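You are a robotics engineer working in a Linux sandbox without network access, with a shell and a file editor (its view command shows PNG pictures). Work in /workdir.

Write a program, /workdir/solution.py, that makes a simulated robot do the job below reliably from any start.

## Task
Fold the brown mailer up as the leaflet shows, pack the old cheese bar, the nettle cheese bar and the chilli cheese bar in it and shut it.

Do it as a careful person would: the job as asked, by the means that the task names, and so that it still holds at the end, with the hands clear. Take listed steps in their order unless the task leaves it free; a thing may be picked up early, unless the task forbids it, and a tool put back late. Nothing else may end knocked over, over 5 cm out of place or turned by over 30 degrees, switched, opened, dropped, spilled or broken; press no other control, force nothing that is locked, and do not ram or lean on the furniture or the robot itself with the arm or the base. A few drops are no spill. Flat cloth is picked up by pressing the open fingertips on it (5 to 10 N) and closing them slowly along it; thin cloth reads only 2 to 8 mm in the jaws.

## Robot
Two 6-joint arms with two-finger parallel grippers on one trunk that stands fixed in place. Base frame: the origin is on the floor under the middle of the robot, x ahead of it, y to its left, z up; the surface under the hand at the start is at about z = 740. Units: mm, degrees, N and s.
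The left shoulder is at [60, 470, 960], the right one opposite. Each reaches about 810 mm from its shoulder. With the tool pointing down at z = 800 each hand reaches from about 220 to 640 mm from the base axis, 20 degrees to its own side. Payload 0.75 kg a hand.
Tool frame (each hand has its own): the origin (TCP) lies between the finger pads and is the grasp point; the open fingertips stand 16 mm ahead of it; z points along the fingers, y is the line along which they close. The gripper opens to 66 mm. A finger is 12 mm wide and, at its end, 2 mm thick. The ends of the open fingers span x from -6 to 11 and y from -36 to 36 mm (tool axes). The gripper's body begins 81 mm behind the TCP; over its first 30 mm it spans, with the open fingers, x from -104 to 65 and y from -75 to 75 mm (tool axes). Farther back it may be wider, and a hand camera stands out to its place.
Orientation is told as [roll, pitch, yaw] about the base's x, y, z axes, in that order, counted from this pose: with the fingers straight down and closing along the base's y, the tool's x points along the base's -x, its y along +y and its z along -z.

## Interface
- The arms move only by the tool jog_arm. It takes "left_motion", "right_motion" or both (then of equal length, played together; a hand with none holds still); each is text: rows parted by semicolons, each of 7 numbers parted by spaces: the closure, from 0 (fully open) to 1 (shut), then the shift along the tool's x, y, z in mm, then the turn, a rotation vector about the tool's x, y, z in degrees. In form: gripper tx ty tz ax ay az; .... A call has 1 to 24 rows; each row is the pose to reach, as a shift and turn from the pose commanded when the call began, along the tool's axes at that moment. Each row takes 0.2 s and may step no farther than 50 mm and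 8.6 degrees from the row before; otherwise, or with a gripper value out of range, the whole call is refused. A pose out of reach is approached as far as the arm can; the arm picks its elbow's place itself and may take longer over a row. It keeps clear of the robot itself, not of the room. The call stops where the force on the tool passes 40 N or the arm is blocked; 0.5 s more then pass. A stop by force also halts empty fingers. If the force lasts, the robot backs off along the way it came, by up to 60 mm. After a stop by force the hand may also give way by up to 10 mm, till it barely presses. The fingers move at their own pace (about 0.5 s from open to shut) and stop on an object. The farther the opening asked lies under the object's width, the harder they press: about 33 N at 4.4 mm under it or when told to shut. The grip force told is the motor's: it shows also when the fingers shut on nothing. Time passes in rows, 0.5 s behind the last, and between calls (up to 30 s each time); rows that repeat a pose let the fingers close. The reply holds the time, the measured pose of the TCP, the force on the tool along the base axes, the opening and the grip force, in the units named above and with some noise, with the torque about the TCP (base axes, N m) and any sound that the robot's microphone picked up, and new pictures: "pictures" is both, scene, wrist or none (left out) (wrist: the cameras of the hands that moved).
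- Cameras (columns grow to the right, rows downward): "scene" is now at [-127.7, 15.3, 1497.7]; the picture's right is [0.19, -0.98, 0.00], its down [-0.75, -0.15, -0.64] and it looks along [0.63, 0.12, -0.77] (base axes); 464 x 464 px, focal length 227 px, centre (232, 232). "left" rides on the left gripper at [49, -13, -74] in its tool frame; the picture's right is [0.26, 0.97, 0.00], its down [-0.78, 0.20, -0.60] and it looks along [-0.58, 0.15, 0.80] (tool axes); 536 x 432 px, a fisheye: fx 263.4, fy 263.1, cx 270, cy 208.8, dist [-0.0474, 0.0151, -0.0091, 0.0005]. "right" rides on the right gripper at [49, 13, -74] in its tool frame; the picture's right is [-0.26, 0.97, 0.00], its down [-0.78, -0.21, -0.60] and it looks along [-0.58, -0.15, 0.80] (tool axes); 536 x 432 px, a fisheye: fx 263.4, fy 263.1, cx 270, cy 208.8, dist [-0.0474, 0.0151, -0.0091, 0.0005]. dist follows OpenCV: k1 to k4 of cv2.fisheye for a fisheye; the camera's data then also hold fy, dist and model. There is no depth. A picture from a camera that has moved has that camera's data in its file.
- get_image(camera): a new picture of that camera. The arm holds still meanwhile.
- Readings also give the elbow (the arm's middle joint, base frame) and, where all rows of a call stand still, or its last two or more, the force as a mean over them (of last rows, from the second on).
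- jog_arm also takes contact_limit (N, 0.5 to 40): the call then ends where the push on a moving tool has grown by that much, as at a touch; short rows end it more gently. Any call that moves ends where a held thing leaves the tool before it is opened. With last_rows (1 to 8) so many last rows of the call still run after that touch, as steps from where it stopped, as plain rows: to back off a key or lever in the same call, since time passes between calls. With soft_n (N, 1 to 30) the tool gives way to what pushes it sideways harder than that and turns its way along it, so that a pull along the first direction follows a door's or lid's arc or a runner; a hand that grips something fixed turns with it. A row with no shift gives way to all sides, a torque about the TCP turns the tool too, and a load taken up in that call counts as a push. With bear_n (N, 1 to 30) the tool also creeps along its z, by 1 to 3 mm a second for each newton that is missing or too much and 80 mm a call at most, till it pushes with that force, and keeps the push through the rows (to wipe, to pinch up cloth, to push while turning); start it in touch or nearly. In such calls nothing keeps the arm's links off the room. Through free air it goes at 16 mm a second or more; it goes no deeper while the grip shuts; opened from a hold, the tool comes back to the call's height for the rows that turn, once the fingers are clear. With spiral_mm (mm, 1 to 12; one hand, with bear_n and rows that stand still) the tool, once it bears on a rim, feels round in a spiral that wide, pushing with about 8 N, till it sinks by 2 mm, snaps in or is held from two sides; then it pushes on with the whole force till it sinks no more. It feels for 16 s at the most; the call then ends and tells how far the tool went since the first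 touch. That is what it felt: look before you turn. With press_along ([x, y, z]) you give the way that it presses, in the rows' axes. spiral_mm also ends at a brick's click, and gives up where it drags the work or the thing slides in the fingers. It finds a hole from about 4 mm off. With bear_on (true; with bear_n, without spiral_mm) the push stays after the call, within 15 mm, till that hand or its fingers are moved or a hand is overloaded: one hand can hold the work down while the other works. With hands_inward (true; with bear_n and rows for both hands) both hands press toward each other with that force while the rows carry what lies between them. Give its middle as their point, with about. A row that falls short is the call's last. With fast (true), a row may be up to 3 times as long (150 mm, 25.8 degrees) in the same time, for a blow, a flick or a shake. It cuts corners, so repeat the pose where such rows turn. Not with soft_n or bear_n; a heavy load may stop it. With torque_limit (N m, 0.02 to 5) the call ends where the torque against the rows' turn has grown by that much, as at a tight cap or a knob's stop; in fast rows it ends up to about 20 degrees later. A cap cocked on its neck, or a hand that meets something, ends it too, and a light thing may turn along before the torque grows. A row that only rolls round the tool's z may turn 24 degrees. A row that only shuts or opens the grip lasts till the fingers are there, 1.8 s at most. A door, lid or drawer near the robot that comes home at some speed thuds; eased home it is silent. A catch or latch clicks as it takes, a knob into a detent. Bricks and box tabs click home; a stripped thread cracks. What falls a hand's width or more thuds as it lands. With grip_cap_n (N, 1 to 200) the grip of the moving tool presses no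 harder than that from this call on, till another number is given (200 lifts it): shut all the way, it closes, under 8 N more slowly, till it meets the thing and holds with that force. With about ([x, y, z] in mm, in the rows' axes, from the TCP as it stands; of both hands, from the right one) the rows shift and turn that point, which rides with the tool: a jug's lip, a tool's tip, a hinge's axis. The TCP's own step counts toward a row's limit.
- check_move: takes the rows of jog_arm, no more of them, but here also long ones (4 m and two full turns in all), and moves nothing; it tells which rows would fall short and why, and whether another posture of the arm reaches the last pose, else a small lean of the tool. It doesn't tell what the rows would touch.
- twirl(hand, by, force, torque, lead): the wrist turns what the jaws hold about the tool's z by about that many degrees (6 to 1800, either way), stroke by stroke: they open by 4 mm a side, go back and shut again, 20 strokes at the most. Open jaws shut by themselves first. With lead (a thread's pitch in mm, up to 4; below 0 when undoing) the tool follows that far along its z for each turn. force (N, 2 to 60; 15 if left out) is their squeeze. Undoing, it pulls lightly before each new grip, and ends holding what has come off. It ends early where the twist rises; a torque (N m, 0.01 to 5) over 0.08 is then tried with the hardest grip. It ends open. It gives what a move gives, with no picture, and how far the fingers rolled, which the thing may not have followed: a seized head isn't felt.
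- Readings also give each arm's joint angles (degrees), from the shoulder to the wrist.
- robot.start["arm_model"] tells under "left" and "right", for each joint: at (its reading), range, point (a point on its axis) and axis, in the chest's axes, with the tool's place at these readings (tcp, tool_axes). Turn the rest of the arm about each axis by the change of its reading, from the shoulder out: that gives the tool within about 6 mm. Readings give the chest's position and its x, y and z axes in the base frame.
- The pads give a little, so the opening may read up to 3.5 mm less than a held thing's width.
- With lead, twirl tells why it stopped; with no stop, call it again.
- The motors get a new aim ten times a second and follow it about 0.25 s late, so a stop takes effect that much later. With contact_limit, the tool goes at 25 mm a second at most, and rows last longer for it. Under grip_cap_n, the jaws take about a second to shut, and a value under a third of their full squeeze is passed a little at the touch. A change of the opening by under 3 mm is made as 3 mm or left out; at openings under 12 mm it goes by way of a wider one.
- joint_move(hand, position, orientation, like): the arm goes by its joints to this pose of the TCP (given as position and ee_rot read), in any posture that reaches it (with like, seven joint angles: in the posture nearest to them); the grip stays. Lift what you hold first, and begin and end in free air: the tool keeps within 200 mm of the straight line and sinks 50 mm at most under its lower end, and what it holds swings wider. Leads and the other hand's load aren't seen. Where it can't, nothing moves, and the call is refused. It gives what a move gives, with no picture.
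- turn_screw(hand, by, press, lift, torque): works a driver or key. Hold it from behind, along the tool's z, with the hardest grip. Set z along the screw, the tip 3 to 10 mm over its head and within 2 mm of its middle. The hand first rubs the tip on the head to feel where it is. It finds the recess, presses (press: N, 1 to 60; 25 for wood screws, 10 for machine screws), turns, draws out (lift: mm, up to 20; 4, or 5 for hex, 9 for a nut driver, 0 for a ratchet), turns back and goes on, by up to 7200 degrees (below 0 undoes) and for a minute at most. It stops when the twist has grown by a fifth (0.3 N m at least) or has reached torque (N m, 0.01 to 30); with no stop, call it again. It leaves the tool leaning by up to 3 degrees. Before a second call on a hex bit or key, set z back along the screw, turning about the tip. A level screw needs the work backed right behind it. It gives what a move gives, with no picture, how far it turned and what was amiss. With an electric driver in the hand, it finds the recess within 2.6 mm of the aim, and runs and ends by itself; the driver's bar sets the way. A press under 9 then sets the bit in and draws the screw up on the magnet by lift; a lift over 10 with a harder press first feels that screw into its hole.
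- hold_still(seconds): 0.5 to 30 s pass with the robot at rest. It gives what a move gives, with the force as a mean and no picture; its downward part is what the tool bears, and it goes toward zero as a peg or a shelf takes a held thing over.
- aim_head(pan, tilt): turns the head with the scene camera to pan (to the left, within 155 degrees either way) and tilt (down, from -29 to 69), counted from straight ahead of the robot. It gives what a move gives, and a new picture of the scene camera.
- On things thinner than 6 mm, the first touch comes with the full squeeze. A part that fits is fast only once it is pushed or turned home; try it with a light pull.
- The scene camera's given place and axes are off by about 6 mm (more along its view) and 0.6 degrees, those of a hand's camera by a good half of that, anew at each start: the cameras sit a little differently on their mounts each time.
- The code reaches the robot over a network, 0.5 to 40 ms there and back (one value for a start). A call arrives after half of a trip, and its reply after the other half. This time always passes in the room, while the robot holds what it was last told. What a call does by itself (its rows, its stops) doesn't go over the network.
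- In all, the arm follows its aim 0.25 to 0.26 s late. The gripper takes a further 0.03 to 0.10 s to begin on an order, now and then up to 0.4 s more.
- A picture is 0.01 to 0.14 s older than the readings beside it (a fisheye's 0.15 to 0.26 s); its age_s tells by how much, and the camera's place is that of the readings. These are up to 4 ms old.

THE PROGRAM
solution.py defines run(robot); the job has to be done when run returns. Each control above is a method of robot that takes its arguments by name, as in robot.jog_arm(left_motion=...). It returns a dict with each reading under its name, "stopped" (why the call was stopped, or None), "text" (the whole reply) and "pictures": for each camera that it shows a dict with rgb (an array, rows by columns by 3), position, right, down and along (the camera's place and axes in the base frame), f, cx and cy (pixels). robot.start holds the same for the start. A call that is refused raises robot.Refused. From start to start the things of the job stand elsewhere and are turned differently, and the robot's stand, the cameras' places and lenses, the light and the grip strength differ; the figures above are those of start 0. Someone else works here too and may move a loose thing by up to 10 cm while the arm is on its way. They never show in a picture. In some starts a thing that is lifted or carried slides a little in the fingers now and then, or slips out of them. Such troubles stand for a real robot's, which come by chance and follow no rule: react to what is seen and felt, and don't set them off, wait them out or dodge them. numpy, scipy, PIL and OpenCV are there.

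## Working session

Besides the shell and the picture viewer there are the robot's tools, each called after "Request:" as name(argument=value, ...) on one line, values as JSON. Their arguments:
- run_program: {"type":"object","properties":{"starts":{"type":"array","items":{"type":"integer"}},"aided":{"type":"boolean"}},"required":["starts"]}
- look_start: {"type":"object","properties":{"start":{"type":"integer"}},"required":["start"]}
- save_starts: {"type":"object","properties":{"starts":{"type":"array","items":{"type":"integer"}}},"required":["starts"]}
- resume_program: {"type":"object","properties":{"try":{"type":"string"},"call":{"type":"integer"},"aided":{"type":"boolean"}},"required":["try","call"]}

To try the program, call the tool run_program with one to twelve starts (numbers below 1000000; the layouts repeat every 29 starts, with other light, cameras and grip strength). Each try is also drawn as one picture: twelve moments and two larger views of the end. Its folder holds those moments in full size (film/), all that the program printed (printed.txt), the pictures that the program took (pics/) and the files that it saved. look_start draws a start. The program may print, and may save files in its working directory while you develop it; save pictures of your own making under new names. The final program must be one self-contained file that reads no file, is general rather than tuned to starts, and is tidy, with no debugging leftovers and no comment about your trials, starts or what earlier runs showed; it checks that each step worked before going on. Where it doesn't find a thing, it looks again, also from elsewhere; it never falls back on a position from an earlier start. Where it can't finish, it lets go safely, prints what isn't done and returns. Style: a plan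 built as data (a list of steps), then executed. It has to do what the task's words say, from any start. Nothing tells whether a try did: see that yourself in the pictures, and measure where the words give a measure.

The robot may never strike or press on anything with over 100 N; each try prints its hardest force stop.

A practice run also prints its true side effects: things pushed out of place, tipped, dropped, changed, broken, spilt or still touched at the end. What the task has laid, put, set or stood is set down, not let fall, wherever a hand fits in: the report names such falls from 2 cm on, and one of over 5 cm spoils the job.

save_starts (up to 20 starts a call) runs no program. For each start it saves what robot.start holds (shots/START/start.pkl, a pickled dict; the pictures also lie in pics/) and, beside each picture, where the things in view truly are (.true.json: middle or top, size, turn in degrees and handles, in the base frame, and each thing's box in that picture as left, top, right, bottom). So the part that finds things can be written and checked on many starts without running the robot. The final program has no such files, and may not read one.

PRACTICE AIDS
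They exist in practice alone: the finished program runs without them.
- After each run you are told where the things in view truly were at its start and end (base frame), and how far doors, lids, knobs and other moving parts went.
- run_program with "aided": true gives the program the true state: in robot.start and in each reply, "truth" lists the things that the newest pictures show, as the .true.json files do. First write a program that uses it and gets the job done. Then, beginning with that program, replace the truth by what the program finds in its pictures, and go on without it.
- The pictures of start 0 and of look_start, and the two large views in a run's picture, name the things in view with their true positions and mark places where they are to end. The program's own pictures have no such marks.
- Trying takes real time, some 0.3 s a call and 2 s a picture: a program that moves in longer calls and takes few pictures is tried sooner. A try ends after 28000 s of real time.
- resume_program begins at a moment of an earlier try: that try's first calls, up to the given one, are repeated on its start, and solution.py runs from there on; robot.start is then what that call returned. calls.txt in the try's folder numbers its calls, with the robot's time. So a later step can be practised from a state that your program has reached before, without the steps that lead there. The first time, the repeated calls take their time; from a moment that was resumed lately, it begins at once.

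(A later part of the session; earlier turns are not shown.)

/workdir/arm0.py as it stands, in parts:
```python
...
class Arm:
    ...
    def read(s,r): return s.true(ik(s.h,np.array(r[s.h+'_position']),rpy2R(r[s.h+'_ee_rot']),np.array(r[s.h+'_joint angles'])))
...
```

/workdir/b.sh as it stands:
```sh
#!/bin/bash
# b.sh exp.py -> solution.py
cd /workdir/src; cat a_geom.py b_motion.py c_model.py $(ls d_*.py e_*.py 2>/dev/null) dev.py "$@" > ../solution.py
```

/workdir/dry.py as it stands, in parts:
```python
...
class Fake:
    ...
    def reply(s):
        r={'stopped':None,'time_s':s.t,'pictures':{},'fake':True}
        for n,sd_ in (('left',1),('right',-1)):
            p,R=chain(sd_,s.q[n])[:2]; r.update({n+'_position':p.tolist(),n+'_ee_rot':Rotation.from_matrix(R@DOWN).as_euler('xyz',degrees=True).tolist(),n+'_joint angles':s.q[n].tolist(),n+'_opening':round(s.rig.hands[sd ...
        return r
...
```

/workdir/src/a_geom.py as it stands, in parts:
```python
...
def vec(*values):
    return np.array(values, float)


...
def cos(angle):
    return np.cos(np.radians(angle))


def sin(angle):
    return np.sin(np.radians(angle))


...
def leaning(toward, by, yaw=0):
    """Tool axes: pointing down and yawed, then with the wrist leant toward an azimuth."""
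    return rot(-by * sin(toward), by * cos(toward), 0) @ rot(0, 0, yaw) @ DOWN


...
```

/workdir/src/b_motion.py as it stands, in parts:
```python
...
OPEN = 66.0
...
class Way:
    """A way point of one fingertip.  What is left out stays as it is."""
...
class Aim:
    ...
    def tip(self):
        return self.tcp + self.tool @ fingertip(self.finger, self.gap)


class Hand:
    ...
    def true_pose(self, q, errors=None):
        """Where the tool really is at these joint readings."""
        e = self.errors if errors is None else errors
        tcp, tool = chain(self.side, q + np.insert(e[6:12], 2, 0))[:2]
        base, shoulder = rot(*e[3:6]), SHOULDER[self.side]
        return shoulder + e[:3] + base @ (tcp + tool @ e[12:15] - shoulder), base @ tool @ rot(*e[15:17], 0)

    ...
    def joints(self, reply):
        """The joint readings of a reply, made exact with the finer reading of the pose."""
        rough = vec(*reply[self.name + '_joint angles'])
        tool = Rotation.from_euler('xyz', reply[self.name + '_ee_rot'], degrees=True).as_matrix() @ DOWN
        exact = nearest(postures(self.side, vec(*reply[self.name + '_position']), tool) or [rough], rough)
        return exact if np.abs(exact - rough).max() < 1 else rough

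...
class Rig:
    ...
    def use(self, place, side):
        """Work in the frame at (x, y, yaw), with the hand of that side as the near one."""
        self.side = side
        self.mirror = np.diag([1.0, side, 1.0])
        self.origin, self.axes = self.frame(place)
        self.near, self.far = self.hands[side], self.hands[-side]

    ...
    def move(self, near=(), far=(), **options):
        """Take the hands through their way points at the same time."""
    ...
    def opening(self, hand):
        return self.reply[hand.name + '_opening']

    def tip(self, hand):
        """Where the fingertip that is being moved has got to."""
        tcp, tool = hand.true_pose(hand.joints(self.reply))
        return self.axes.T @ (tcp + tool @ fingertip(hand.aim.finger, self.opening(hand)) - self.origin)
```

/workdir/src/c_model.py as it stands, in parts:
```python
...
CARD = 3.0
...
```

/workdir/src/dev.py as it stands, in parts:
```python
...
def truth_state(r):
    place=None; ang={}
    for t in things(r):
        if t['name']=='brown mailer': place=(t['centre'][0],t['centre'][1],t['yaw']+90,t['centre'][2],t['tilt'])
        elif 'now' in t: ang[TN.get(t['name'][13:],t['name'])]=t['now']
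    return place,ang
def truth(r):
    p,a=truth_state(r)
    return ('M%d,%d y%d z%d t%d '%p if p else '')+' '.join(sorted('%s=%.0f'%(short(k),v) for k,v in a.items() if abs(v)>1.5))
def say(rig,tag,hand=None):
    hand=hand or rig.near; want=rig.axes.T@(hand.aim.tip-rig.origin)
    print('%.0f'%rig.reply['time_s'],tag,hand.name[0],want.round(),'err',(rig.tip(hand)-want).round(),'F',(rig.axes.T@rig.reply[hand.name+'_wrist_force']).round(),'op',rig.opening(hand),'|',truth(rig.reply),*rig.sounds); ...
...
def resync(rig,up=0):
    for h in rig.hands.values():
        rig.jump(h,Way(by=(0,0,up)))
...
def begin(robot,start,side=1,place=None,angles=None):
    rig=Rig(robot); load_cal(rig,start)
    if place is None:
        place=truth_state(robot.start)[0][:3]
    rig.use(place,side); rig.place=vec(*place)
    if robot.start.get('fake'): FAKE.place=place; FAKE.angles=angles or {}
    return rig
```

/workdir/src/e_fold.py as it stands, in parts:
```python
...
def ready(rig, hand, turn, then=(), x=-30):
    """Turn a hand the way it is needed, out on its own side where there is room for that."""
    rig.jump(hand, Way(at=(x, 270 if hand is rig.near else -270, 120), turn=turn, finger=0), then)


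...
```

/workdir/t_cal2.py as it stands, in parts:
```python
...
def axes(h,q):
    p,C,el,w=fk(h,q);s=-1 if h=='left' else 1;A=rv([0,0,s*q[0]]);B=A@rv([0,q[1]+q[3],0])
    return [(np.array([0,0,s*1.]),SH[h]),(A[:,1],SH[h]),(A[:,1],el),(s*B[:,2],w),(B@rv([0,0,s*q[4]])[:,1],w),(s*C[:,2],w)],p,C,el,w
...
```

```bash
cd /workdir && cat dry.py && cat clr.py && cat mont.py && ls runs | tail -30 && cat runs/027_start19/printed.txt && cat runs/027_start19/calls.txt | tail -32 | cut -c1-150
```

```text
"""offline dry run: python3 dry.py [draw rows...]  (runs solution.py against a kinematic robot, prints clearances)"""
import sys, pickle, numpy as np, cv2, itertools
from scipy.spatial import ConvexHull
G={}; exec(open('solution.py').read(),G); globals().update({k:v for k,v in G.items() if not k.startswith('__')})
def box(x,y,z): return np.array(list(itertools.product(x,y,z)),float)
def parts(gap):
    f=np.array([(10,0,16),(-1,0,16),(10,2.5,16),(-1,2.5,16),(19,25,-34),(19,3,-34),(-18,25,-34),(-18,3,-34),(22,28,-72),(22,4,-72),(-24,4,-75),(-24,28,-75)],float)+[0,gap/2,0]
    return {'f+':f,'f-':f*[1,-1,1],'rail':box((-25,25),(-75,75),(-81,-100)),'motor':box((-45,35),(-35,35),(-81,-140)),'d405':box((-104,-60),(-21,21),(-92,-135)),'fish':box((35,65),(-28,28),(-70,-105)),'wrist':box((-28,28),(-28,28),(-140,-220))}
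def cloud(v,step=6):
    h=ConvexHull(v); P=[]
    for a,b in {tuple(sorted((s[i],s[(i+1)%3]))) for s in h.simplices for i in range(3)}: P.append(np.linspace(v[a],v[b],int(np.linalg.norm(v[a]-v[b])/step)+2))
    return np.concatenate(P),h.equations
_c={}
def solids(gap):
    g=round(gap)
    if g not in _c: _c[g]={k:cloud(v) for k,v in parts(g).items()}
    return _c[g]
PP={}
for n,p in PANELS.items():
    o=p.outline; X,Y=np.meshgrid(np.arange(o[:,0].min(),o[:,0].max(),3.),np.arange(o[:,1].min(),o[:,1].max(),3.))
    P=[q for q in zip(X.ravel(),Y.ravel()) if cv2.pointPolygonTest(o.astype(np.float32),q,False)>=0]+[tuple(q) for a,b in zip(o,np.roll(o,1,0)) for q in np.linspace(a,b,20)]
    PP[n]=np.c_[np.array(P),np.full(len(P),1.5)]
def sd(P,eq): return (P@eq[:,:3].T+eq[:,3]).max(1).min()
BASE=cloud(box((-100,185),(-600,600),(790,833)),1e9)[1]
class Fake:
    class Refused(Exception): pass
    def __init__(s,start):
        s.start=pickle.load(open('shots/%d/start.pkl'%start,'rb')); s.t=0; s.start['fake']=True; s.q={}; s.gap={}; s.place=(0,0,0); s.angles={}; s.snaps=[]; s.worst={}; s.rig=None; s.lim={}
        for n in ('left','right'): s.q[n]=np.array(s.start[n+'_joint angles']); s.gap[n]=66.
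    def reply(s):
        r={'stopped':None,'time_s':s.t,'pictures':{},'fake':True}
        for n,sd_ in (('left',1),('right',-1)):
            p,R=chain(sd_,s.q[n])[:2]; r.update({n+'_position':p.tolist(),n+'_ee_rot':Rotation.from_matrix(R@DOWN).as_euler('xyz',degrees=True).tolist(),n+'_joint angles':s.q[n].tolist(),n+'_opening':round(s.rig.hands[sd_].aim.gap,1) if s.rig else 66,n+'_wrist_force':[0,0,0],n+'_finger_force':0})
        return r
    def check(s,aims):
        pose={h:(a.tcp,a.tool,a.gap) for h,a in aims.items()}; F=folded(s.angles); B=rot(0,0,s.place[2]); o=vec(*s.place[:2],740); s.snaps.append((pose,dict(s.angles),s.place))
        def note(k,v): s.worst[k]=min(s.worst.get(k,99),v)
        for h,(p,R,g) in pose.items():
            for k,(P,eq) in solids(g).items():
                W=P@R.T+p; nm=h.name[0]+'.'+k
                note(nm+'/table',(W[P[:,2]<8][:,2]).min()-740); note(nm+'/base',sd(W,BASE))
                for n in PANELS:
                    Q=((PP[n]@F[n][0].T+F[n][1])@B.T+o-p)@R; note(nm+'/'+(short(n) if n not in('floor',) else 'fl'),sd(Q,eq)-1.5)
                if h.side>0:
                    p2,R2,g2=pose[s.rig.hands[-1]]
                    for k2,(P2,eq2) in solids(g2).items(): note(nm+'/r.'+k2,min(sd((W-p2)@R2,eq2),sd((P2@R2.T+p2-p)@R,eq)))
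    def report(s,tag):
        print('   %-10s t=%.0f #%d'%(tag,s.t,len(s.snaps)-1),' '.join('%s:%.0f'%(k,v) for k,v in sorted(s.worst.items(),key=lambda x:x[1]) if v<(2 if '.f+' in k[:4] or '.f-' in k[:4] else 12) and not (k[2]=='f' and k[3] in '+-' and v>-2.5 and '/r.' not in k))[:230],'|',' '.join('%s reach%.0f q4[%.0f,%.0f] q5[%.0f,%.0f] q6[%.0f,%.0f]'%(n[0],max(np.linalg.norm(chain(1,q)[3][4]-SHOULDER[1]) for q in Q),*[f(np.array(Q)[:,j]) for j in (4,5,6) for f in (min,max)]) for n,Q in s.lim.items())); s.worst={}; s.lim={}
    def joint_move(s,hand,position,orientation,like):
        h=s.rig.hands[1 if hand=='left' else -1]; q0=s.q[hand]; q1=np.array(like)
        for t in np.linspace(0,1,9)[1:]:
            aims={x:x.aim for x in s.rig.hands.values()}; aims[h]=Aim(*h.true_pose(q0+(q1-q0)*t),gap=h.aim.gap); s.check(aims)
        s.t+=.8+np.abs(q1-q0).max()/60; s.q[hand]=q1; return s.reply()
    def jog_arm(s,**k):
        for n in ('left','right'):
            if n+'_motion' in k:
                rows=np.array([[float(x) for x in r.split()] for r in k[n+'_motion'].split(';')]); d=np.diff(np.vstack([np.zeros(7),rows]),axis=0)
                st=[np.linalg.norm(rotvec(rot(*a[4:]).T@rot(*b[4:]))) for a,b in zip(np.vstack([np.zeros(7),rows]),rows)]
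                if np.linalg.norm(d[:,1:4],axis=1).max()>50 or max(st)>8.6: print('   REFUSED step',np.linalg.norm(d[:,1:4],axis=1).max(),max(st))
                s.q[n]=s.rig.hands[1 if n=='left' else -1].q
        s.t+=len(rows)*.2+.5; return s.reply()
    def hold_still(s,seconds): s.t+=seconds; return s.reply()
    def get_image(s,camera): return s.reply()
fake=Fake(19)
_move=Rig.move; _init=Rig.__init__
def init(self,robot): _init(self,robot); fake.rig=self
def move(self,near=(),far=(),**o):
    paths={h:self.path(h.aim,w) for h,w in ((self.near,near),(self.far,far)) if w}; n=max(map(len,paths.values()))
    for i in range(n):
        aims={h:h.aim for h in self.hands.values()}; aims.update({h:p[min(i,len(p)-1)] for h,p in paths.items()})
        if i%2==1 or i==n-1: fake.check(aims)
    for h,p in paths.items():
        q=h.q
        for a in p:
            op=h.readings_for(a.tcp,a.tool)
            if op: q2=nearest(op,q); q=q+wrap(q2-q); fake.lim.setdefault(h.name,[]).append(q)
    _move(self,near,far,**o)
Rig.__init__=init; Rig.move=move
def say_(rig,tag,hand=None):
    fake.report(tag); fake.angles.update(G.get('EXPECT',{}).get(tag,{}))
G['say']=say_; G['FAKE']=fake
def draw(idx):
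    out=[]
    for i in idx:
        pose,ang,place=fake.snaps[i]; F=folded(ang); B=rot(0,0,place[2]); o=vec(*place[:2],740); row=[]
        for V,c0 in ((np.array([[0,-1,0],[-1,0,0],[0,0,1.]]),(260,260)),(np.array([[0,-1,0],[0,0,-1],[-1,0,0.]]),(260,380)),(np.array([[1,0,0],[0,0,-1],[0,-1,0.]]),(200,380))):
            im=np.full((400,480,3),255,np.uint8); pr=lambda P:((((P-o)@V.T)[:,:2]+c0)*8).astype(np.int32)
            for n,p in PANELS.items(): cv2.polylines(im,[pr((np.c_[p.outline,np.full(len(p.outline),1.5)]@F[n][0].T+F[n][1])@B.T+o)],True,(30,100,170),1,cv2.LINE_AA,3)
            for h,(p,R,g) in pose.items():
                for k,v in parts(g).items(): cv2.polylines(im,[cv2.convexHull(pr(v@R.T+p))],True,(200,0,0) if h.side>0 else (0,130,0),1,cv2.LINE_AA,3)
            cv2.polylines(im,[cv2.convexHull(pr(box((-100,185),(-600,600),(790,833))))],True,(180,180,180),1,8,3); cv2.putText(im,str(i),(5,15),0,.5,(0,0,0)); row.append(im)
        out.append(np.hstack(row))
    cv2.imwrite('tmp/a.png',np.vstack(out))
try: G['run'](fake)
except Trouble as e: fake.report('TROUBLE'); print(e)
if len(sys.argv)>1: draw([int(x) for x in sys.argv[1:]])
import re
src=open('dry.py').read(); exec(src[:src.index('class Fake')])
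def pts(states,skip=('floor',)):
    out=[]
    for a in states:
        F=folded(a)
        for n in PANELS:
            P=PP[n][::2]@F[n][0].T+F[n][1]
            if n not in skip and P[:,2].max()>6: out.append(P)
    return np.concatenate(out)
def pose(at,turn,finger=0,gap=0): return (vec(*at)-turn@fingertip(finger,gap),turn,gap)
def clear(ps,P,detail=False):
    p,R,g=ps; Q=(P-p)@R; Q=Q[(np.abs(Q[:,:2]).max(1)<140)]
    d={k:sd(Q,eq)-1.5 for k,(_,eq) in solids(g).items()} if len(Q) else {'x':99}
    d.update({k+'/table':(W@R.T+p)[:,2].min()-3 for k,(W,_) in solids(g).items() if k[:2] not in('f+','f-')})
    return {k:round(v) for k,v in d.items() if v<15} if detail else min(d.values())
def hh(a,b):
    A=np.concatenate([P[::3] for P,_ in solids(a[2]).values()])@a[1].T+a[0]; B=np.concatenate([P[::3] for P,_ in solids(b[2]).values()])@b[1].T+b[0]
    return min(min(sd((A-b[0])@b[1],eq) for _,eq in solids(b[2]).values()),min(sd((B-a[0])@a[1],eq) for _,eq in solids(a[2]).values()))
def search(f,x0,sig,n=600,seed=0):
    rng=np.random.default_rng(seed); x=np.array(x0,float); b=f(x)
    for i in range(n):
        y=x+rng.normal(size=len(x))*np.array(sig)*rng.choice([1,.3,.1]); v=f(y)
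        if v>b: x,b=y,v
    return x.round(),round(b,1)
import sys,cv2,numpy as np
# usage: mont.py out cols scale files...
out=sys.argv[1]; cols=int(sys.argv[2]); sc=float(sys.argv[3]); ims=[]
for f in sys.argv[4:]:
    im=cv2.imread(f)
    if im.shape[1]==536: im=im[::-1,::-1]
    c=np.zeros((464,536,3),np.uint8); c[:min(464,im.shape[0]),:min(536,im.shape[1])]=im[:464,:536]
    c=cv2.resize(c,None,fx=sc,fy=sc,interpolation=cv2.INTER_CUBIC if sc>1 else cv2.INTER_AREA)
    cv2.putText(c,f.split('/')[-1][:-4],(5,20),0,0.6,(0,255,255),2); ims.append(c)
while len(ims)%cols: ims.append(ims[0]*0)
cv2.imwrite(out,np.vstack([np.hstack(ims[i:i+cols]) for i in range(0,len(ims),cols)]))
003_start1
004_start0
005_start0
006_start0
007_start0
007_start3
008_start0
009_start0
009_start19
010_start19
011_start19
012_start19
013_start19
014_start19
015_start19
016_start19
017_start19
018_start19
019_start19
020_start19
021_start19
022_start19
023_start19
024_start19
025_start19
026_start19
027_start19
84 pinch l [-57.  35.   3.] err [-3.  1. -2.] F [-4.  3. 20.] op 57.9 | M368,13 y-5 z742 t0 Lbe=3 b=77
88 lifted l [-57.  35.   3.] err [-21.   7.  -0.] F [3. 0. 7.] op 8.2 | M356,19 y-4 z741 t0 Lbe=3 b=75
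97 held r [ 28. -36.   3.] err [1. 1. 0.] F [-1. -4. 27.] op 0.0 | M368,8 y-5 z741 t0 b=74
100 w60 l [-88.  32.  44.] err [7. 1. 2.] F [ 5. -8. -4.] op 66.0 | M368,8 y-5 z741 t0 b=74
103 over l [-19.  35.  30.] err [ 7.  8. -3.] F [-5.  4.  4.] op 45.0 | M368,8 y-5 z741 t0 Lbe=3 b=74
112 dwell l [-19.  35.  30.] err [ 9.  6. -3.] F [-4.  3.  3.] op 45.0 | M368,8 y-5 z741 t0 Lbe=3 b=74
114 back l [-75.  35.  49.] err [-0. -0.  0.] F [ 6. -5. -5.] op 61.2 | M368,8 y-5 z741 t0 Lbe=3 b=74
118 off l [-85. 175. 139.] err [-0. -1.  2.] F [ 6. -3. -2.] op 61.2 | M368,8 y-5 z741 t0 Lbe=3
132 over l [41. 67. 25.] err [2. 1. 2.] F [-5.  5.  4.] op 0.0 | M368,9 y-5 z741 t0 Lbe=147 b=68
144 off l [ 28. 197. 103.] err [-1. -0.  1.] F [ 6. -3. -5.] op 0.0 | M368,9 y-5 z741 t0 Lbe=88 b=68
151 over l [-39.  67.  23.] err [-6. -3. -0.] F [-5.  5.  1.] op 0.0 | M368,9 y-5 z741 t0 Lbe=88 b=68
163 off l [-25. 197. 100.] err [-0. -0.  0.] F [ 6. -3. -4.] op 0.0 | M368,9 y-5 z741 t0 Lbe=88 b=68
167 end l [-25. 197. 100.] err [-2.  0.  0.] F [ 6. -2. -4.] op 0.0 | M368,8 y-5 z741 t0 Lbe=88
29 64.6 s jog_arm
30 65.3 s jog_arm
31 68.2 s jog_arm
32 69.0 s joint_move
33 69.7 s joint_move
34 71.8 s joint_move
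35 73.7 s joint_move
36 77.5 s jog_arm
37 84.4 s jog_arm
38 87.9 s jog_arm
39 89.8 s jog_arm
40 91.7 s jog_arm
41 93.6 s joint_move
42 97.4 s jog_arm
43 99.7 s jog_arm
44 102.6 s jog_arm
45 112.1 s hold_still
46 114.5 s jog_arm
47 117.8 s jog_arm
48 119.8 s joint_move
49 123.7 s jog_arm
50 125.1 s joint_move
51 130.4 s jog_arm
52 132.0 s jog_arm
53 140.5 s hold_still
54 143.6 s jog_arm
55 144.9 s joint_move
56 150.3 s jog_arm
57 151.4 s jog_arm
58 159.9 s hold_still
59 163.0 s jog_arm
60 166.8 s jog_arm
```

```bash
cd /workdir && cat > src/x2.py <<'EOF'
def run(robot):
    rig=begin(robot,19,place=(369,12,-5),angles={'back':80})
    resync(rig)
    toward,yaw,length=180,90,60
    outward = vec(cos(toward), sin(toward), 0)
    spot = vec(-59,35, CARD) - 2.5 * outward
    finger = -1 if cos(yaw + 90 - toward) > 0 else 1
    def tilt():
        tcp,tool=rig.near.true_pose(rig.near.joints(rig.reply)); y=rig.axes.T@tool[:,1]
        print('   tilt %.2f ff %.1f'%(np.degrees(np.arcsin(y[2])),rig.reply['left_finger_force']))
    ready(rig, rig.near, leaning(toward, 2, yaw), [Way(at=spot, turn=leaning(toward, -29, yaw), finger=finger)])
    rig.move([Way(at=spot + (0, 0, 75), finger=finger, gap=OPEN, speed=150), Way(at=spot + (0, 0, 7), speed=120),
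              Way(at=spot, speed=20), Way(push=(0, 0, -18), time=0.4)])
    say(rig,'press'); tilt()
    rig.move([Way(gap=length, grip=0), Way(time=0.2)], grip_cap_n=6,pictures='wrist')
    say(rig, 'pinch'); tilt()
    for a in (2,6,12,18,24,29):
        rig.move([Way(turn=leaning(toward, -a, yaw))],pictures='wrist' if a in(6,18) else 'none')
        say(rig, 'a%d'%a); tilt()
EOF
./b.sh x2.py
```

```text
(no output)
```

Request:
resume_program(try="runs/025_start19", call=31, aided=true)

```text
start 19: the program ran to its end; ended at 83 s after 12 calls; force stops 0; side effects: cheese mailer front is still touched; picture: runs/028_start19/film.png
truly, at the start (base frame, mm): brown mailer middle [370.0, 39.0, 741.0], turned -95.0 degrees; old cheese bar middle [411.0, 369.0, 749.0], turned -141.0 degrees; brown mailer inside top [374.0, 39.0, 743.0], turned -95.0 degrees; nettle cheese bar middle [654.0, 180.0, 749.0], turned -92.0 degrees; chilli cheese bar middle [436.0, -393.0, 749.0], turned 121.0 degrees; brown mailer left inner wall middle [387.0, 236.0, 741.0], turned to 0.0 degrees (shut 90.0, open 0.0); brown mailer left wall top middle [384.0, 204.0, 741.0], turned to 0.0 degrees (shut 90.0, open 0.0); brown mailer left outer wall middle [382.0, 172.0, 741.0], turned to -0.0 degrees (shut 90.0, open 0.0); brown mailer left back ear middle [468.0, 157.0, 741.0], turned to 0.0 degrees (shut 90.0, open 0.0); brown mailer left front ear middle [294.0, 172.0, 741.0], turned to -0.0 degrees (shut 90.0, open 0.0); brown mailer right wall top middle [356.0, -126.0, 741.0], turned to 0.0 degrees (shut 90.0, open 0.0); brown mailer right inner wall middle [353.0, -158.0, 741.0], turned to 0.0 degrees (shut 90.0, open 0.0); brown mailer right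 outer wall middle [359.0, -93.0, 741.0], turned to -0.0 degrees (shut 90.0, open 0.0); brown mailer right front ear middle [272.0, -79.0, 741.0], turned to -0.0 degrees (shut 90.0, open 0.0); brown mailer left lid wing middle [556.0, 137.0, 741.0], turned to 0.0 degrees (shut 90.0, open 0.0); brown mailer right back ear middle [446.0, -94.0, 741.0], turned to 0.0 degrees (shut 90.0, open 0.0)
truly, at the end (base frame, mm): brown mailer middle [358.0, 19.0, 742.0], turned -94.0 degrees; old cheese bar middle [411.0, 369.0, 749.0], turned -141.0 degrees; brown mailer inside top [362.0, 19.0, 743.0], turned -94.0 degrees; nettle cheese bar middle [654.0, 180.0, 749.0], turned -92.0 degrees; chilli cheese bar middle [436.0, -393.0, 749.0], turned 121.0 degrees; brown mailer front wall middle [269.0, 25.0, 742.0], turned to 0.0 degrees (shut 90.0, open 0.0); brown mailer left front ear middle [279.0, 151.0, 742.0], turned to 1.2 degrees (shut 90.0, open 0.0); brown mailer left outer wall middle [367.0, 151.0, 742.0], turned to 0.1 degrees (shut 90.0, open 0.0); brown mailer back wall middle [424.0, 14.0, 770.0], turned to 75.3 degrees (shut 90.0, open 0.0); brown mailer left wall top middle [369.0, 184.0, 742.0], turned to 0.4 degrees (shut 90.0, open 0.0); brown mailer left back ear middle [431.0, 140.0, 769.0], turned to 2.6 degrees (shut 90.0, open 0.0); brown mailer left inner wall middle [372.0, 216.0, 742.0], turned to 0.6 degrees (shut 90.0, open 0.0); brown mailer right front ear middle [262.0, -101.0, 742.0], turned to 0.1 degrees (shut 90.0, open 0.0); brown mailer right inner wall middle [343.0, -179.0, 742.0], turned to -0.0 degrees (shut 90.0, open 0.0); brown mailer lid middle [446.0, 13.0, 854.0], turned to -0.2 degrees (shut 90.0, open 0.0); brown mailer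 right outer wall middle [348.0, -114.0, 742.0], turned to 0.0 degrees (shut 90.0, open 0.0)
truly, parts that move: brown mailer left inner wall turns from 90 (shut) to 0 (open) degrees: 0 at the start, 0 to 0.6 on the way, 0.6 at the end; brown mailer left wall top turns from 90 (shut) to 0 (open) degrees: 0 at the start, -0.7 to 0.5 on the way, 0.4 at the end; brown mailer left outer wall turns from 90 (shut) to 0 (open) degrees: -0 at the start, -0 to 1.8 on the way, 0.1 at the end; brown mailer left back ear turns from 90 (shut) to 0 (open) degrees: 0 at the start, 0 to 3.1 on the way, 2.6 at the end; brown mailer left front ear turns from 90 (shut) to 0 (open) degrees: -0 at the start, -0 to 1.5 on the way, 1.2 at the end; brown mailer right wall top turns from 90 (shut) to 0 (open) degrees: 0 at the start, -0.1 to 0 on the way, -0.1 at the end; brown mailer right inner wall turns from 90 (shut) to 0 (open) degrees: 0 at the start, 0 to 0 on the way, -0 at the end; brown mailer right outer wall turns from 90 (shut) to 0 (open) degrees: -0 at the start, -0 to 0.2 on the way, 0 at the end
78 press l [-57.  35.   3.] err [-2.  0. -2.] F [ 2. -4. 23.] op 66.0 | M369,12 y-5 z742 t0 Lbe=3 b=77
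   tilt -2.25 ff 0.1
78 pinch l [-57.  35.   3.] err [-2.  1. -2.] F [-4.  3. 20.] op 58.9 | M368,13 y-5 z742 t0 Lbe=3 b=77
   tilt -1.98 ff 7.4
79 a2 l [-56.  35.   3.] err [-2.  0. -2.] F [-2.  5. 20.] op 58.6 | M368,13 y-5 z741 t0 Lbe=3 b=77 f=6
   tilt 2.14 ff 7.5
80 a6 l [-56.  35.   3.] err [-2.  1. -2.] F [-4.  4. 20.] op 58.5 | M368,13 y-5 z741 t0 Lbe=3 b=77 f=10
   tilt 6.12 ff 6.5
81 a12 l [-56.  35.   3.] err [-2.  0. -1.] F [-4.  5. 21.] op 58.5 | M368,13 y-5 z741 t0 Lbe=3 b=77 f=15
   tilt 12.03 ff 7.2
82 a18 l [-56.  35.   3.] err [-6.  2. -1.] F [ 2. -1. 16.] op 42.8 | M366,14 y-5 z742 t0 Lbe=3 b=76
   tilt 18.17 ff 0.1
83 a24 l [-56.  35.   3.] err [-11.   4.  -1.] F [-1.  3. 13.] op 29.7 | M363,16 y-4 z742 t0 Lbe=3 b=76
   tilt 24.13 ff 0.1
83 a29 l [-56.  35.   3.] err [-17.   7.  -1.] F [-2.  5. 11.] op 16.6 | M358,19 y-4 z742 t0 Lbe=3 b=75
   tilt 29.39 ff 0.0
```

```bash
cd /workdir && cat > src/x2.py <<'EOF'
def run(robot):
    rig=begin(robot,19,place=(369,12,-5),angles={'back':80})
    resync(rig)
    toward,yaw,length=180,90,60
    outward = vec(cos(toward), sin(toward), 0)
    finger = -1 if cos(yaw + 90 - toward) > 0 else 1
    def st():
        tcp,tool=rig.near.true_pose(rig.near.joints(rig.reply)); y=rig.axes.T@tool[:,1]; p,a=truth_state(rig.reply)
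        return '(%.1f f%.1f op%.1f %.0fN x%.1f z%.1f)'%(np.degrees(np.arcsin(y[2])),a.get('front',-9),rig.opening(rig.near),rig.reply['left_finger_force'],*rig.tip(rig.near)[::2])
    for cap,tl,inward,F in ((11,2,2.5,18),(6,2,5.5,18),(6,3.2,2.5,18),(3.5,2,2.5,12)):
        spot = vec(-59,35, CARD) - inward * outward
        if cap==11: ready(rig, rig.near, leaning(toward, 2, yaw), [Way(at=spot, turn=leaning(toward, -29, yaw), finger=finger)])
        rig.move([Way(at=spot + (0, 0, 35), turn=leaning(toward, tl, yaw),finger=finger, gap=OPEN, speed=150), Way(at=spot + (0, 0, 7), speed=120),
                  Way(at=spot, speed=20), Way(push=(0, 0, -F), time=0.4)],grip_cap_n=200)
        o=[st()]
        rig.move([Way(gap=length+inward-2.5, grip=0), Way(time=0.2)], grip_cap_n=cap,pictures='wrist'); o.append(st())
        for a in (4,10,16,22,29):
            rig.move([Way(turn=leaning(toward, -a, yaw))]); o.append(st())
            if rig.opening(rig.near)<53: break
        print(cap,tl,inward,F,*o)
        rig.move([Way(gap=OPEN, time=0.4), Way(time=0.2), Way(push=(0, 0, 0)), Way(by=(0, 0, 25))], grip_cap_n=200,pictures='both')
        p,a=truth_state(rig.reply); rig.use(p[:3],1); print(truth(rig.reply))
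        if a['front']>4: break
EOF
./b.sh x2.py
```

```text
(no output)
```

Request:
resume_program(try="runs/025_start19", call=31, aided=true)

```text
start 19: the program ran to its end; ended at 107 s after 27 calls; force stops 0; side effects: none; picture: runs/029_start19/film.png
truly, at the start (base frame, mm): brown mailer middle [370.0, 39.0, 741.0], turned -95.0 degrees; old cheese bar middle [411.0, 369.0, 749.0], turned -141.0 degrees; brown mailer inside top [374.0, 39.0, 743.0], turned -95.0 degrees; nettle cheese bar middle [654.0, 180.0, 749.0], turned -92.0 degrees; chilli cheese bar middle [436.0, -393.0, 749.0], turned 121.0 degrees; brown mailer left inner wall middle [387.0, 236.0, 741.0], turned to 0.0 degrees (shut 90.0, open 0.0); brown mailer left wall top middle [384.0, 204.0, 741.0], turned to 0.0 degrees (shut 90.0, open 0.0); brown mailer left outer wall middle [382.0, 172.0, 741.0], turned to -0.0 degrees (shut 90.0, open 0.0); brown mailer left back ear middle [468.0, 157.0, 741.0], turned to 0.0 degrees (shut 90.0, open 0.0); brown mailer left front ear middle [294.0, 172.0, 741.0], turned to -0.0 degrees (shut 90.0, open 0.0); brown mailer right wall top middle [356.0, -126.0, 741.0], turned to 0.0 degrees (shut 90.0, open 0.0); brown mailer right inner wall middle [353.0, -158.0, 741.0], turned to 0.0 degrees (shut 90.0, open 0.0); brown mailer right outer wall middle [359.0, -93.0, 741.0], turned to -0.0 degrees (shut 90.0, open 0.0); brown mailer right front ear middle [272.0, -79.0, 741.0], turned to -0.0 degrees (shut 90.0, open 0.0); brown mailer left lid wing middle [556.0, 137.0, 741.0], turned to 0.0 degrees (shut 90.0, open 0.0); brown mailer right back ear middle [446.0, -94.0, 741.0], turned to 0.0 degrees (shut 90.0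, open 0.0)
truly, at the end (base frame, mm): brown mailer middle [363.0, 14.0, 741.0], turned -94.0 degrees; old cheese bar middle [411.0, 369.0, 749.0], turned -141.0 degrees; brown mailer inside top [367.0, 14.0, 743.0], turned -94.0 degrees; nettle cheese bar middle [654.0, 180.0, 749.0], turned -92.0 degrees; chilli cheese bar middle [436.0, -393.0, 749.0], turned 121.0 degrees; brown mailer front wall middle [275.0, 20.0, 742.0], turned to 0.5 degrees (shut 90.0, open 0.0); brown mailer left front ear middle [285.0, 146.0, 742.0], turned to 1.2 degrees (shut 90.0, open 0.0); brown mailer left outer wall middle [372.0, 147.0, 742.0], turned to 0.0 degrees (shut 90.0, open 0.0); brown mailer left wall top middle [375.0, 180.0, 742.0], turned to 0.4 degrees (shut 90.0, open 0.0); brown mailer back wall middle [430.0, 9.0, 770.0], turned to 74.1 degrees (shut 90.0, open 0.0); brown mailer right inner wall middle [350.0, -184.0, 742.0], turned to -0.0 degrees (shut 90.0, open 0.0); brown mailer right front ear middle [267.0, -106.0, 742.0], turned to 0.1 degrees (shut 90.0, open 0.0); brown mailer left back ear middle [437.0, 135.0, 769.0], turned to 2.6 degrees (shut 90.0, open 0.0); brown mailer left inner wall middle [377.0, 212.0, 742.0], turned to 0.6 degrees (shut 90.0, open 0.0); brown mailer right wall top middle [352.0, -151.0, 742.0], turned to -0.1 degrees (shut 90.0, open 0.0); brown mailer right lid wing middle [446.0, -106.0, 855.0], turned to 0.0 degrees (shut 90.0, open 0.0)
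truly, parts that move: brown mailer left inner wall turns from 90 (shut) to 0 (open) degrees: 0 at the start, 0 to 0.6 on the way, 0.6 at the end; brown mailer left wall top turns from 90 (shut) to 0 (open) degrees: 0 at the start, -0.7 to 0.5 on the way, 0.4 at the end; brown mailer left outer wall turns from 90 (shut) to 0 (open) degrees: -0 at the start, -0 to 1.8 on the way, 0 at the end; brown mailer left back ear turns from 90 (shut) to 0 (open) degrees: 0 at the start, 0 to 3.1 on the way, 2.6 at the end; brown mailer left front ear turns from 90 (shut) to 0 (open) degrees: -0 at the start, -0 to 1.5 on the way, 1.2 at the end; brown mailer right wall top turns from 90 (shut) to 0 (open) degrees: 0 at the start, -0.1 to 0 on the way, -0.1 at the end; brown mailer right inner wall turns from 90 (shut) to 0 (open) degrees: 0 at the start, 0 to 0 on the way, -0 at the end; brown mailer right outer wall turns from 90 (shut) to 0 (open) degrees: -0 at the start, -0 to 0.2 on the way, 0.1 at the end
11 2 2.5 18 (-2.0 f0.0 op65.7 0N x-60.5 z1.2) (-1.5 f0.2 op56.4 10N x-60.8 z1.0) (4.3 f6.0 op56.3 11N x-60.8 z1.3) (10.1 f11.5 op56.3 10N x-60.7 z1.4) (16.4 f-0.0 op30.0 0N x-67.0 z1.6)
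M366,14 y-5 z741 t0 Lbe=3 b=75
6 2 5.5 18 (-2.2 f0.0 op66.0 0N x-54.0 z1.4) (-2.1 f0.2 op63.0 7N x-54.3 z1.0) (3.8 f6.6 op62.9 7N x-54.3 z1.3) (9.9 f12.6 op62.7 6N x-54.1 z1.6) (16.3 f0.1 op40.5 0N x-59.5 z1.8)
M363,15 y-4 z741 t0 Lbe=3 b=75
6 3.2 2.5 18 (-3.2 f0.1 op66.0 0N x-58.5 z1.2) (-3.1 f0.1 op57.8 7N x-59.3 z0.9) (3.9 f7.1 op57.5 7N x-59.3 z1.1) (9.9 f12.8 op57.4 6N x-59.4 z1.2) (16.5 f0.0 op42.9 0N x-62.0 z1.3)
M363,15 y-4 z741 t0 Lbe=3 b=74
3.5 2 2.5 12 (-2.2 f0.0 op66.0 0N x-56.7 z1.3) (-1.9 f0.4 op60.7 3N x-57.3 z1.3) (4.1 f5.9 op60.7 3N x-57.1 z1.3) (10.4 f0.5 op46.8 0N x-59.7 z1.8)
M363,14 y-4 z741 t0 Lbe=3 b=74
```

```bash
cd /workdir && ls runs/014_start19 runs/015_start19; for r in 012 013 014 015 016; do echo == $r; head -c 1100 runs/${r}_start19/printed.txt; done; ls *.py src old 2>/dev/null
```

```text
runs/014_start19:
calls.txt
film
film.png
log.pkl
pics
printed.txt
solution.py

runs/015_start19:
calls.txt
film
film.png
log.pkl
pics
printed.txt
solution.py
== 012
k r at [ 100.1 -230.5   -1.7] want [ 100. -230.   -3.] F [-1. -1.  5.] op 5.8 |  
k r at [ 100.1 -230.4   -1.8] want [ 100. -230.   -8.] F [-7. -6. 15.] op 5.6 |  
k r at [ 100.5 -230.5   -2.1] want [ 100. -230.  -14.] F [-11. -10.  25.] op 5.6 |  
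k r at [ 100.6 -229.5   -2.2] want [ 105. -230.  -14.] F [-19. -15.  27.] op 3.7 |  
k r at [ 100.7 -229.1   -2.3] want [ 100. -225.  -14.] F [-9. -9. 26.] op 3.4 |  
k r at [ 100.3 -228.3   -1.8] want [  95. -230.  -14.] F [ 1.  0. 13.] op 6.7 |  
k r at [ 100.2 -228.4   -1.8] want [ 100. -235.  -14.] F [-11.  -6.  14.] op 6.6 |  
k r at [ 100.  -228.8   -1.5] want [  92. -238.  -14.] F [8. 7. 7.] op 5.4 |  
k r at [ 100.5 -227.9   -2.2] want [  96. -226.  -18.] F [-17. -15.  30.] op 7.4 |  
k r at [ 103.6 -228.2   -0.7] want [ 100. -230.  -10.] F [-6. -5.  2.] op 5.9 |  
k r at [ 101.9 -229.7    9.1] want [ 100. -230.   10.] F [ 6.  6. -6.] op 5.9 |  
k r at [ 122.5 -259.1    1.4] want [ 120. -260.   -3.] F [-8. -7. 11.] op 6.0 |  
k r at [ 124.6 -258.2    1.4] want [ 120. -260.   -8.] F [-12. -10.  22.] op 6.6 |  
k r at [ 127.  -257.3 == 013
k0 r at [ 100.8 -230.5    1.6] want [ 100. -230.    0.] F [0. 1. 3.] op 5.9 | M370,39,741 y-5 t0 
(0, 0, -8) r at [  99.5 -231.5   -1.9] want [ 100. -230.    0.] F [ 3.  2. 10.] op 5.9 | M370,39,741 y-5 t0 
(0, 0, -16) r at [  99.5 -231.6   -2. ] want [ 100. -230.    0.] F [ 2.  2. 15.] op 5.9 | M370,39,741 y-5 t0 
(5, 0, -16) r at [  99.9 -231.8   -2.1] want [ 100. -230.    0.] F [-5.  1. 24.] op 5.9 | M370,39,741 y-5 t0 
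(0, 5, -16) r at [  99.7 -231.2   -2.2] want [ 100. -230.    0.] F [ 4. -5. 23.] op 5.9 | M370,39,741 y-5 t0 
(-5, 0, -16) r at [  98.5 -231.9   -2. ] want [ 100. -230.    0.] F [12.  2. 18.] op 6.6 | M370,39,741 y-5 t0 
(0, -5, -16) r at [  97.3 -233.7   -2. ] want [ 100. -230.    0.] F [-3.  6. 17.] op 7.5 | M370,39,741 y-5 t0 
(0, 0, -16) r at [  97.  -232.6   -2.1] want [ 100. -230.    0.] F [-3. -3. 20.] op 5.9 | M370,39,741 y-5 t0 
(0, 0, 0) r at [  97.  -232.3   -1.8] want [ 100. -230.    0.] F [-7. -6.  7.] op 5.4 | M370,39,741 y-5 t0 
k0 r at [ 121.8 -259.5    1.5] want [ 120. -260.    0.] F [-4. -2.  5.] op 7.5 | M370,39,741 y-5 t0 
(0, 0, -8) r at [ 122.== 014
a l at [-57.   50.7   9.1] want [-57.  50.   8.] F [ 1. -2.  3.] op 66.0 | M370,39,741 y-5 t0 
b l at [-57.6  52.2   1.2] want [-57.  50.   3.] F [ 2. -2. 21.] op 66.0 | M370,39,742 y-5 t0 
[0.11, -0.2, 0.01] [-123.52395648   52.42686865   -1.24235729]
c l at [-59.3  52.6   1.1] want [-57.  50.   3.] F [-0. -1. 25.] op 57.9 | M366,40,742 y-5 t0 
5.3
t3 l at [-62.6  52.3   0.8] want [-57.  50.   3.] F [-7.  8. 23.] op 57.1 | M366,40,742 y-5 t0 fw=6 
t10 l at [-62.3  52.1   1. ] want [-57.  50.   3.] F [-8.  8. 21.] op 57.0 | M366,40,741 y-5 t0 fw=12 
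t20 l at [-62.1  52.1   1.1] want [-57.  50.   3.] F [-9.  8. 23.] op 57.0 | M366,40,741 y-5 t0 fw=22 
t35 l at [-61.7  52.    1. ] want [-57.  50.   3.] F [-9. 10. 25.] op 56.9 | M367,40,741 y-5 t0 fw=37 
STOP stopped in row 3 (left hand): the held thing left the tool; the commanded pose is now the measured one
Traceback (most recent call last):
b l at [-57.2  52.4   1.2] want [-57.  50.   3.] F [-0.  1. 21.] op 66.0 | M370,39,742 y-5 t0 
c l at [-58.7  52.5   1.2] want [-57.  50.   3.] F [-6.  6. 21.] op 58.9 | M369,39,742 y-5 t0 
t25 l at [-57.4  52.3   1.3] want [-57.  50.   3.] F [-5.  7. 23.] op 57.9 | M369,39,741 y-5 t0 fw=28 
o l at [-57.1  52.3   1.5] want [-57.  50.   3.] F [ 5. -3. 14.] op 64.7 | M370,39,742 y-5 t0 fw=7 
o l at [-57.9  52.    1.3] want [-57.  50.   3.] F [ 4. -6. 11.] op 66.0 | M370,39,742 y-5 t0 fw=7 
c l at [-59.7  52.4   0.8] want [-57.  50.   3.] F [-4.  4. 20.] op 57.6 | M369,39,742 y-5 t0 fw=8 
t40 l at [-58.7  52.4   1.2] want [-57.  50.   3.] F [-9. 10. 24.] op 55.5 | M369,39,741 y-5 t0 fw=50 
o l at [-57.   51.8   0.9] want [-57.  50.   3.] F [ 5. -1. 17.] op 63.2 | M370,39,742 y-5 t0 fw=21 
o l at [-58.5  51.8   0.8] want [-57.  50.   3.] F [ 4. -7. 11.] op 65.8 | M370,39,742 y-5 t0 fw=21 
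c l at [-59.4  52.5   1. ] want [-57.  50.   3.] F [-5.  5. 23.] op 52.1 | M369,39,742 y-5 t0 fw=22 
t40 l at [-58.4  51.9   1.6] want [-57.  50.   3.] F [-10.  11.  26.] op 50.2 | M369,39,741 y-5 t0 fw== 016
hold r at [ 14.9 -70.4   1.6] want [ 15. -70.   3.] F [-6. -8. 24.] op 0.0 | M370,38,741 y-5 t0 fw=31 
top90 l at [-69.   48.7  48.3] want [-60.5  50.   49.5] F [-10.   9.   2.] op 66.0 | M373,39,741 y-6 t0 fw=75 
back l at [-104.8   48.4   24. ] want [-105.9   50.    23.1] F [ 2. -2.  3.] op 66.0 | M373,39,741 y-6 t0 fw=36 
top90 l at [-68.8  47.7  48. ] want [-60.5  50.   49.5] F [-9.  9.  2.] op 66.0 | M373,39,741 y-6 t0 fw=75 
back l at [-105.2   48.4   24. ] want [-105.9   50.    23.1] F [ 1. -3.  3.] op 66.0 | M374,39,741 y-7 t0 fw=43 
top120 l at [-44.1  45.9  45.2] want [-36.3  50.   43.8] F [-9.  8.  4.] op 66.0 | M374,39,741 y-7 t0 fw=102 
back l at [-95.3  50.3  34. ] want [-95.6  50.   34.9] F [ 3. -4. -1.] op 66.0 | M374,39,741 y-7 t0 fw=50 
top140 l at [-28.2  44.3  36.6] want [-23.2  50.   33.5] F [-8.  6.  6.] op 66.0 | M374,39,741 y-7 t0 fw=125 
back l at [-86.2  49.6  40.5] want [-87.2  50.   41.1] F [ 5. -8. -3.] op 66.0 | M374,39,741 y-7 t0 fw=63 
top155 l at [-19.9  45.8  29.3] want [-16.1  50.   23.1] F [-9.  8. 12.] op 66.0 | M374,39,741 y-7 t0 fw=138 lfe=-6 rfarm0.py
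caldata.py
clr.py
dry.py
e1.py
kin.py
mont.py
showlog.py
solution.py
t1.py
t_cal.py
t_cal2.py
t_cal3.py
t_fing.py
t_k.py
t_k2.py
t_k3.py
t_lay.py
t_outline.py
t_tips.py
t_track.py
vfit.py
vis.py

src:
a_geom.py
b_motion.py
c_model.py
dev.py
e_fold.py
x1.py
x2.py
```

```bash
cd /workdir && ls runs/029_start19/pics | tail -14; python3 - <<'EOF'
import cv2,glob
f=sorted(glob.glob('runs/028_start19/pics/*left.png'))[-3:]
print(f)
import numpy as np
ims=[cv2.resize(cv2.imread(x)[::-1,::-1][90:290,110:430],None,fx=2,fy=2,interpolation=cv2.INTER_CUBIC) for x in f]
cv2.imwrite('tmp/a.png',np.hstack(ims))
EOF
```

```text
060_scene.json
060_scene.png
062_left.json
062_left.png
067_left.json
067_left.png
067_scene.json
067_scene.png
069_left.json
069_left.png
073_left.json
073_left.png
073_scene.json
073_scene.png
['runs/028_start19/pics/048_left.png', 'runs/028_start19/pics/051_left.png', 'runs/028_start19/pics/053_left.png']
```

View /workdir/tmp/a.png

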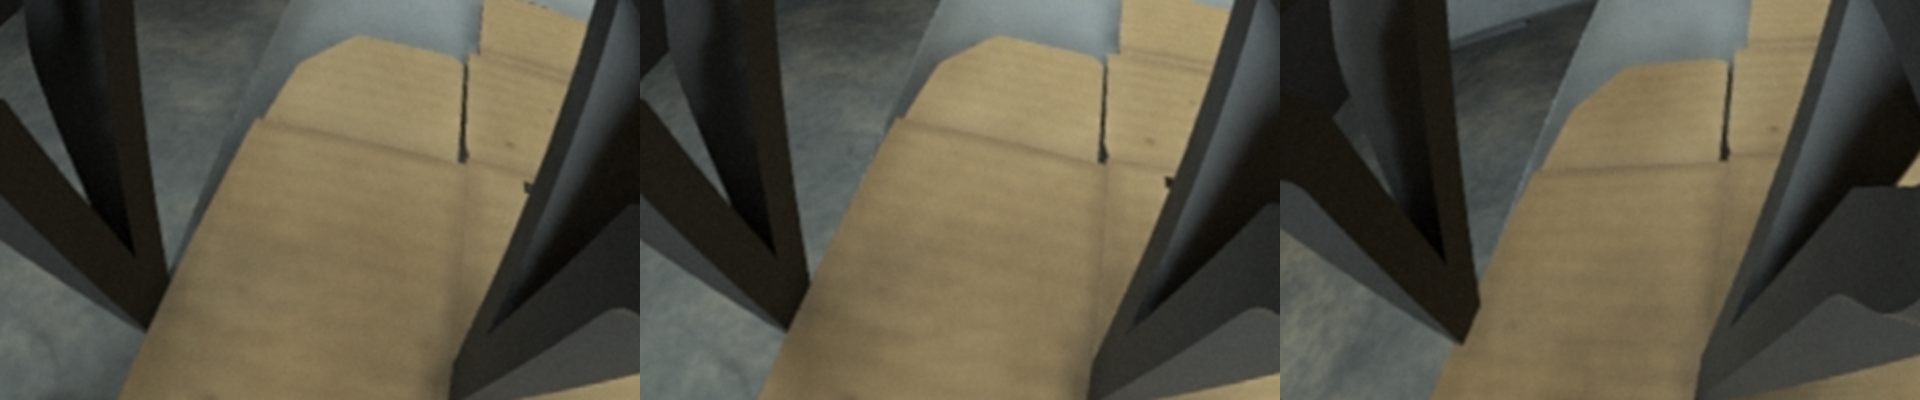

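```bash
cd /workdir && sed -n '/^def run/,$p' runs/014_start19/solution.py | head -30
```

```text
def run(robot):
    try: main(robot)
    finally: pickle.dump(LOG,open('log.pkl','wb'))
JI=[0,1,3,4,5,6]
FRIC=np.array([.14,.63,0,.45,.3,.3,.2])
def sag(h,q):
    p,C,el,w=fk(h,q); s=-1 if h=='left' else 1
    A=rv([0,0,s*q[0]]); ax=A[:,1]; B=A@rv([0,q[1]+q[3],0]); ax5=B@rv([0,0,s*q[4]])[:,1]
    g=lambda a,o:np.cross(a,p-o)[2]/1000
    return np.array([0,.15-1.9*g(ax,SH[h]),0,.35,-3.5*g(s*B[:,2],w),-1.3*g(ax5,w),0])
KQ=np.array([70,255,1e9,235,85,88,12])
def jac(h,q,tip=(0,0,0)):
    p,C,el,w=fk(h,q); s=-1 if h=='left' else 1; p=p+C@tip
    A=rv([0,0,s*q[0]]); B=A@rv([0,q[1]+q[3],0])
    ax=np.array([s*A[:,2],A[:,1],0*p,A[:,1],s*B[:,2],B@rv([0,0,s*q[4]])[:,1],s*C[:,2]]); o=np.array([SH[h],SH[h],p,el,w,w,w])
    return np.vstack([np.cross(ax,p-o).T/1000,ax.T])
def slerp(Ra,Rb,t): return Ra@Rot.from_rotvec(Rot.from_matrix(Ra.T@Rb).as_rotvec()*t).as_matrix()
def ang(Ra,Rb): return np.degrees(Rot.from_matrix(Ra.T@Rb).magnitude())
class Arm:
    def __init__(s,h,c):
        c=np.array(c,float); s.h=h; s.grip=0.; s.F=np.zeros(3); s.state=np.zeros(7)
        s.bt=c[:3]; s.br=rv(c[3:6]); s.off=np.insert(c[6:12],2,0); s.tt=c[12:15]; s.tr=rv([c[15],c[16],0])
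    def true(s,q):
        p,R=fk(s.h,q+s.off)[:2]; return SH[s.h]+s.br@(p+R@s.tt-SH[s.h])+s.bt,s.br@R@s.tr
    def read(s,r): return s.true(ik(s.h,np.array(r[s.h+'_position']),rpy2R(r[s.h+'_ee_rot'])))
    def joints(s,p,R):
        Rm=s.br.T@R@s.tr.T; q=ik(s.h,SH[s.h]+s.br.T@(p-s.bt-SH[s.h])-Rm@s.tt,Rm)
        if q is None: raise RuntimeError('unreachable %s %s'%(s.h,p))
        return q-s.off
    def comp(s,p,R,F,tip):
```

```bash
cd /workdir && python3 - <<'EOF'
s=open('src/x2.py').read()
s=s.replace("toward,yaw,length=180,90,60","toward,yaw,length=180,-90,60")
s=s.replace("((11,2,2.5,18),(6,2,5.5,18),(6,3.2,2.5,18),(3.5,2,2.5,12))","((6,2,2.5,18),(8,3,2.5,18))").replace("if cap==11","if cap==6")
open('src/x2.py','w').write(s)
EOF
./b.sh x2.py
```

```text
(no output)
```

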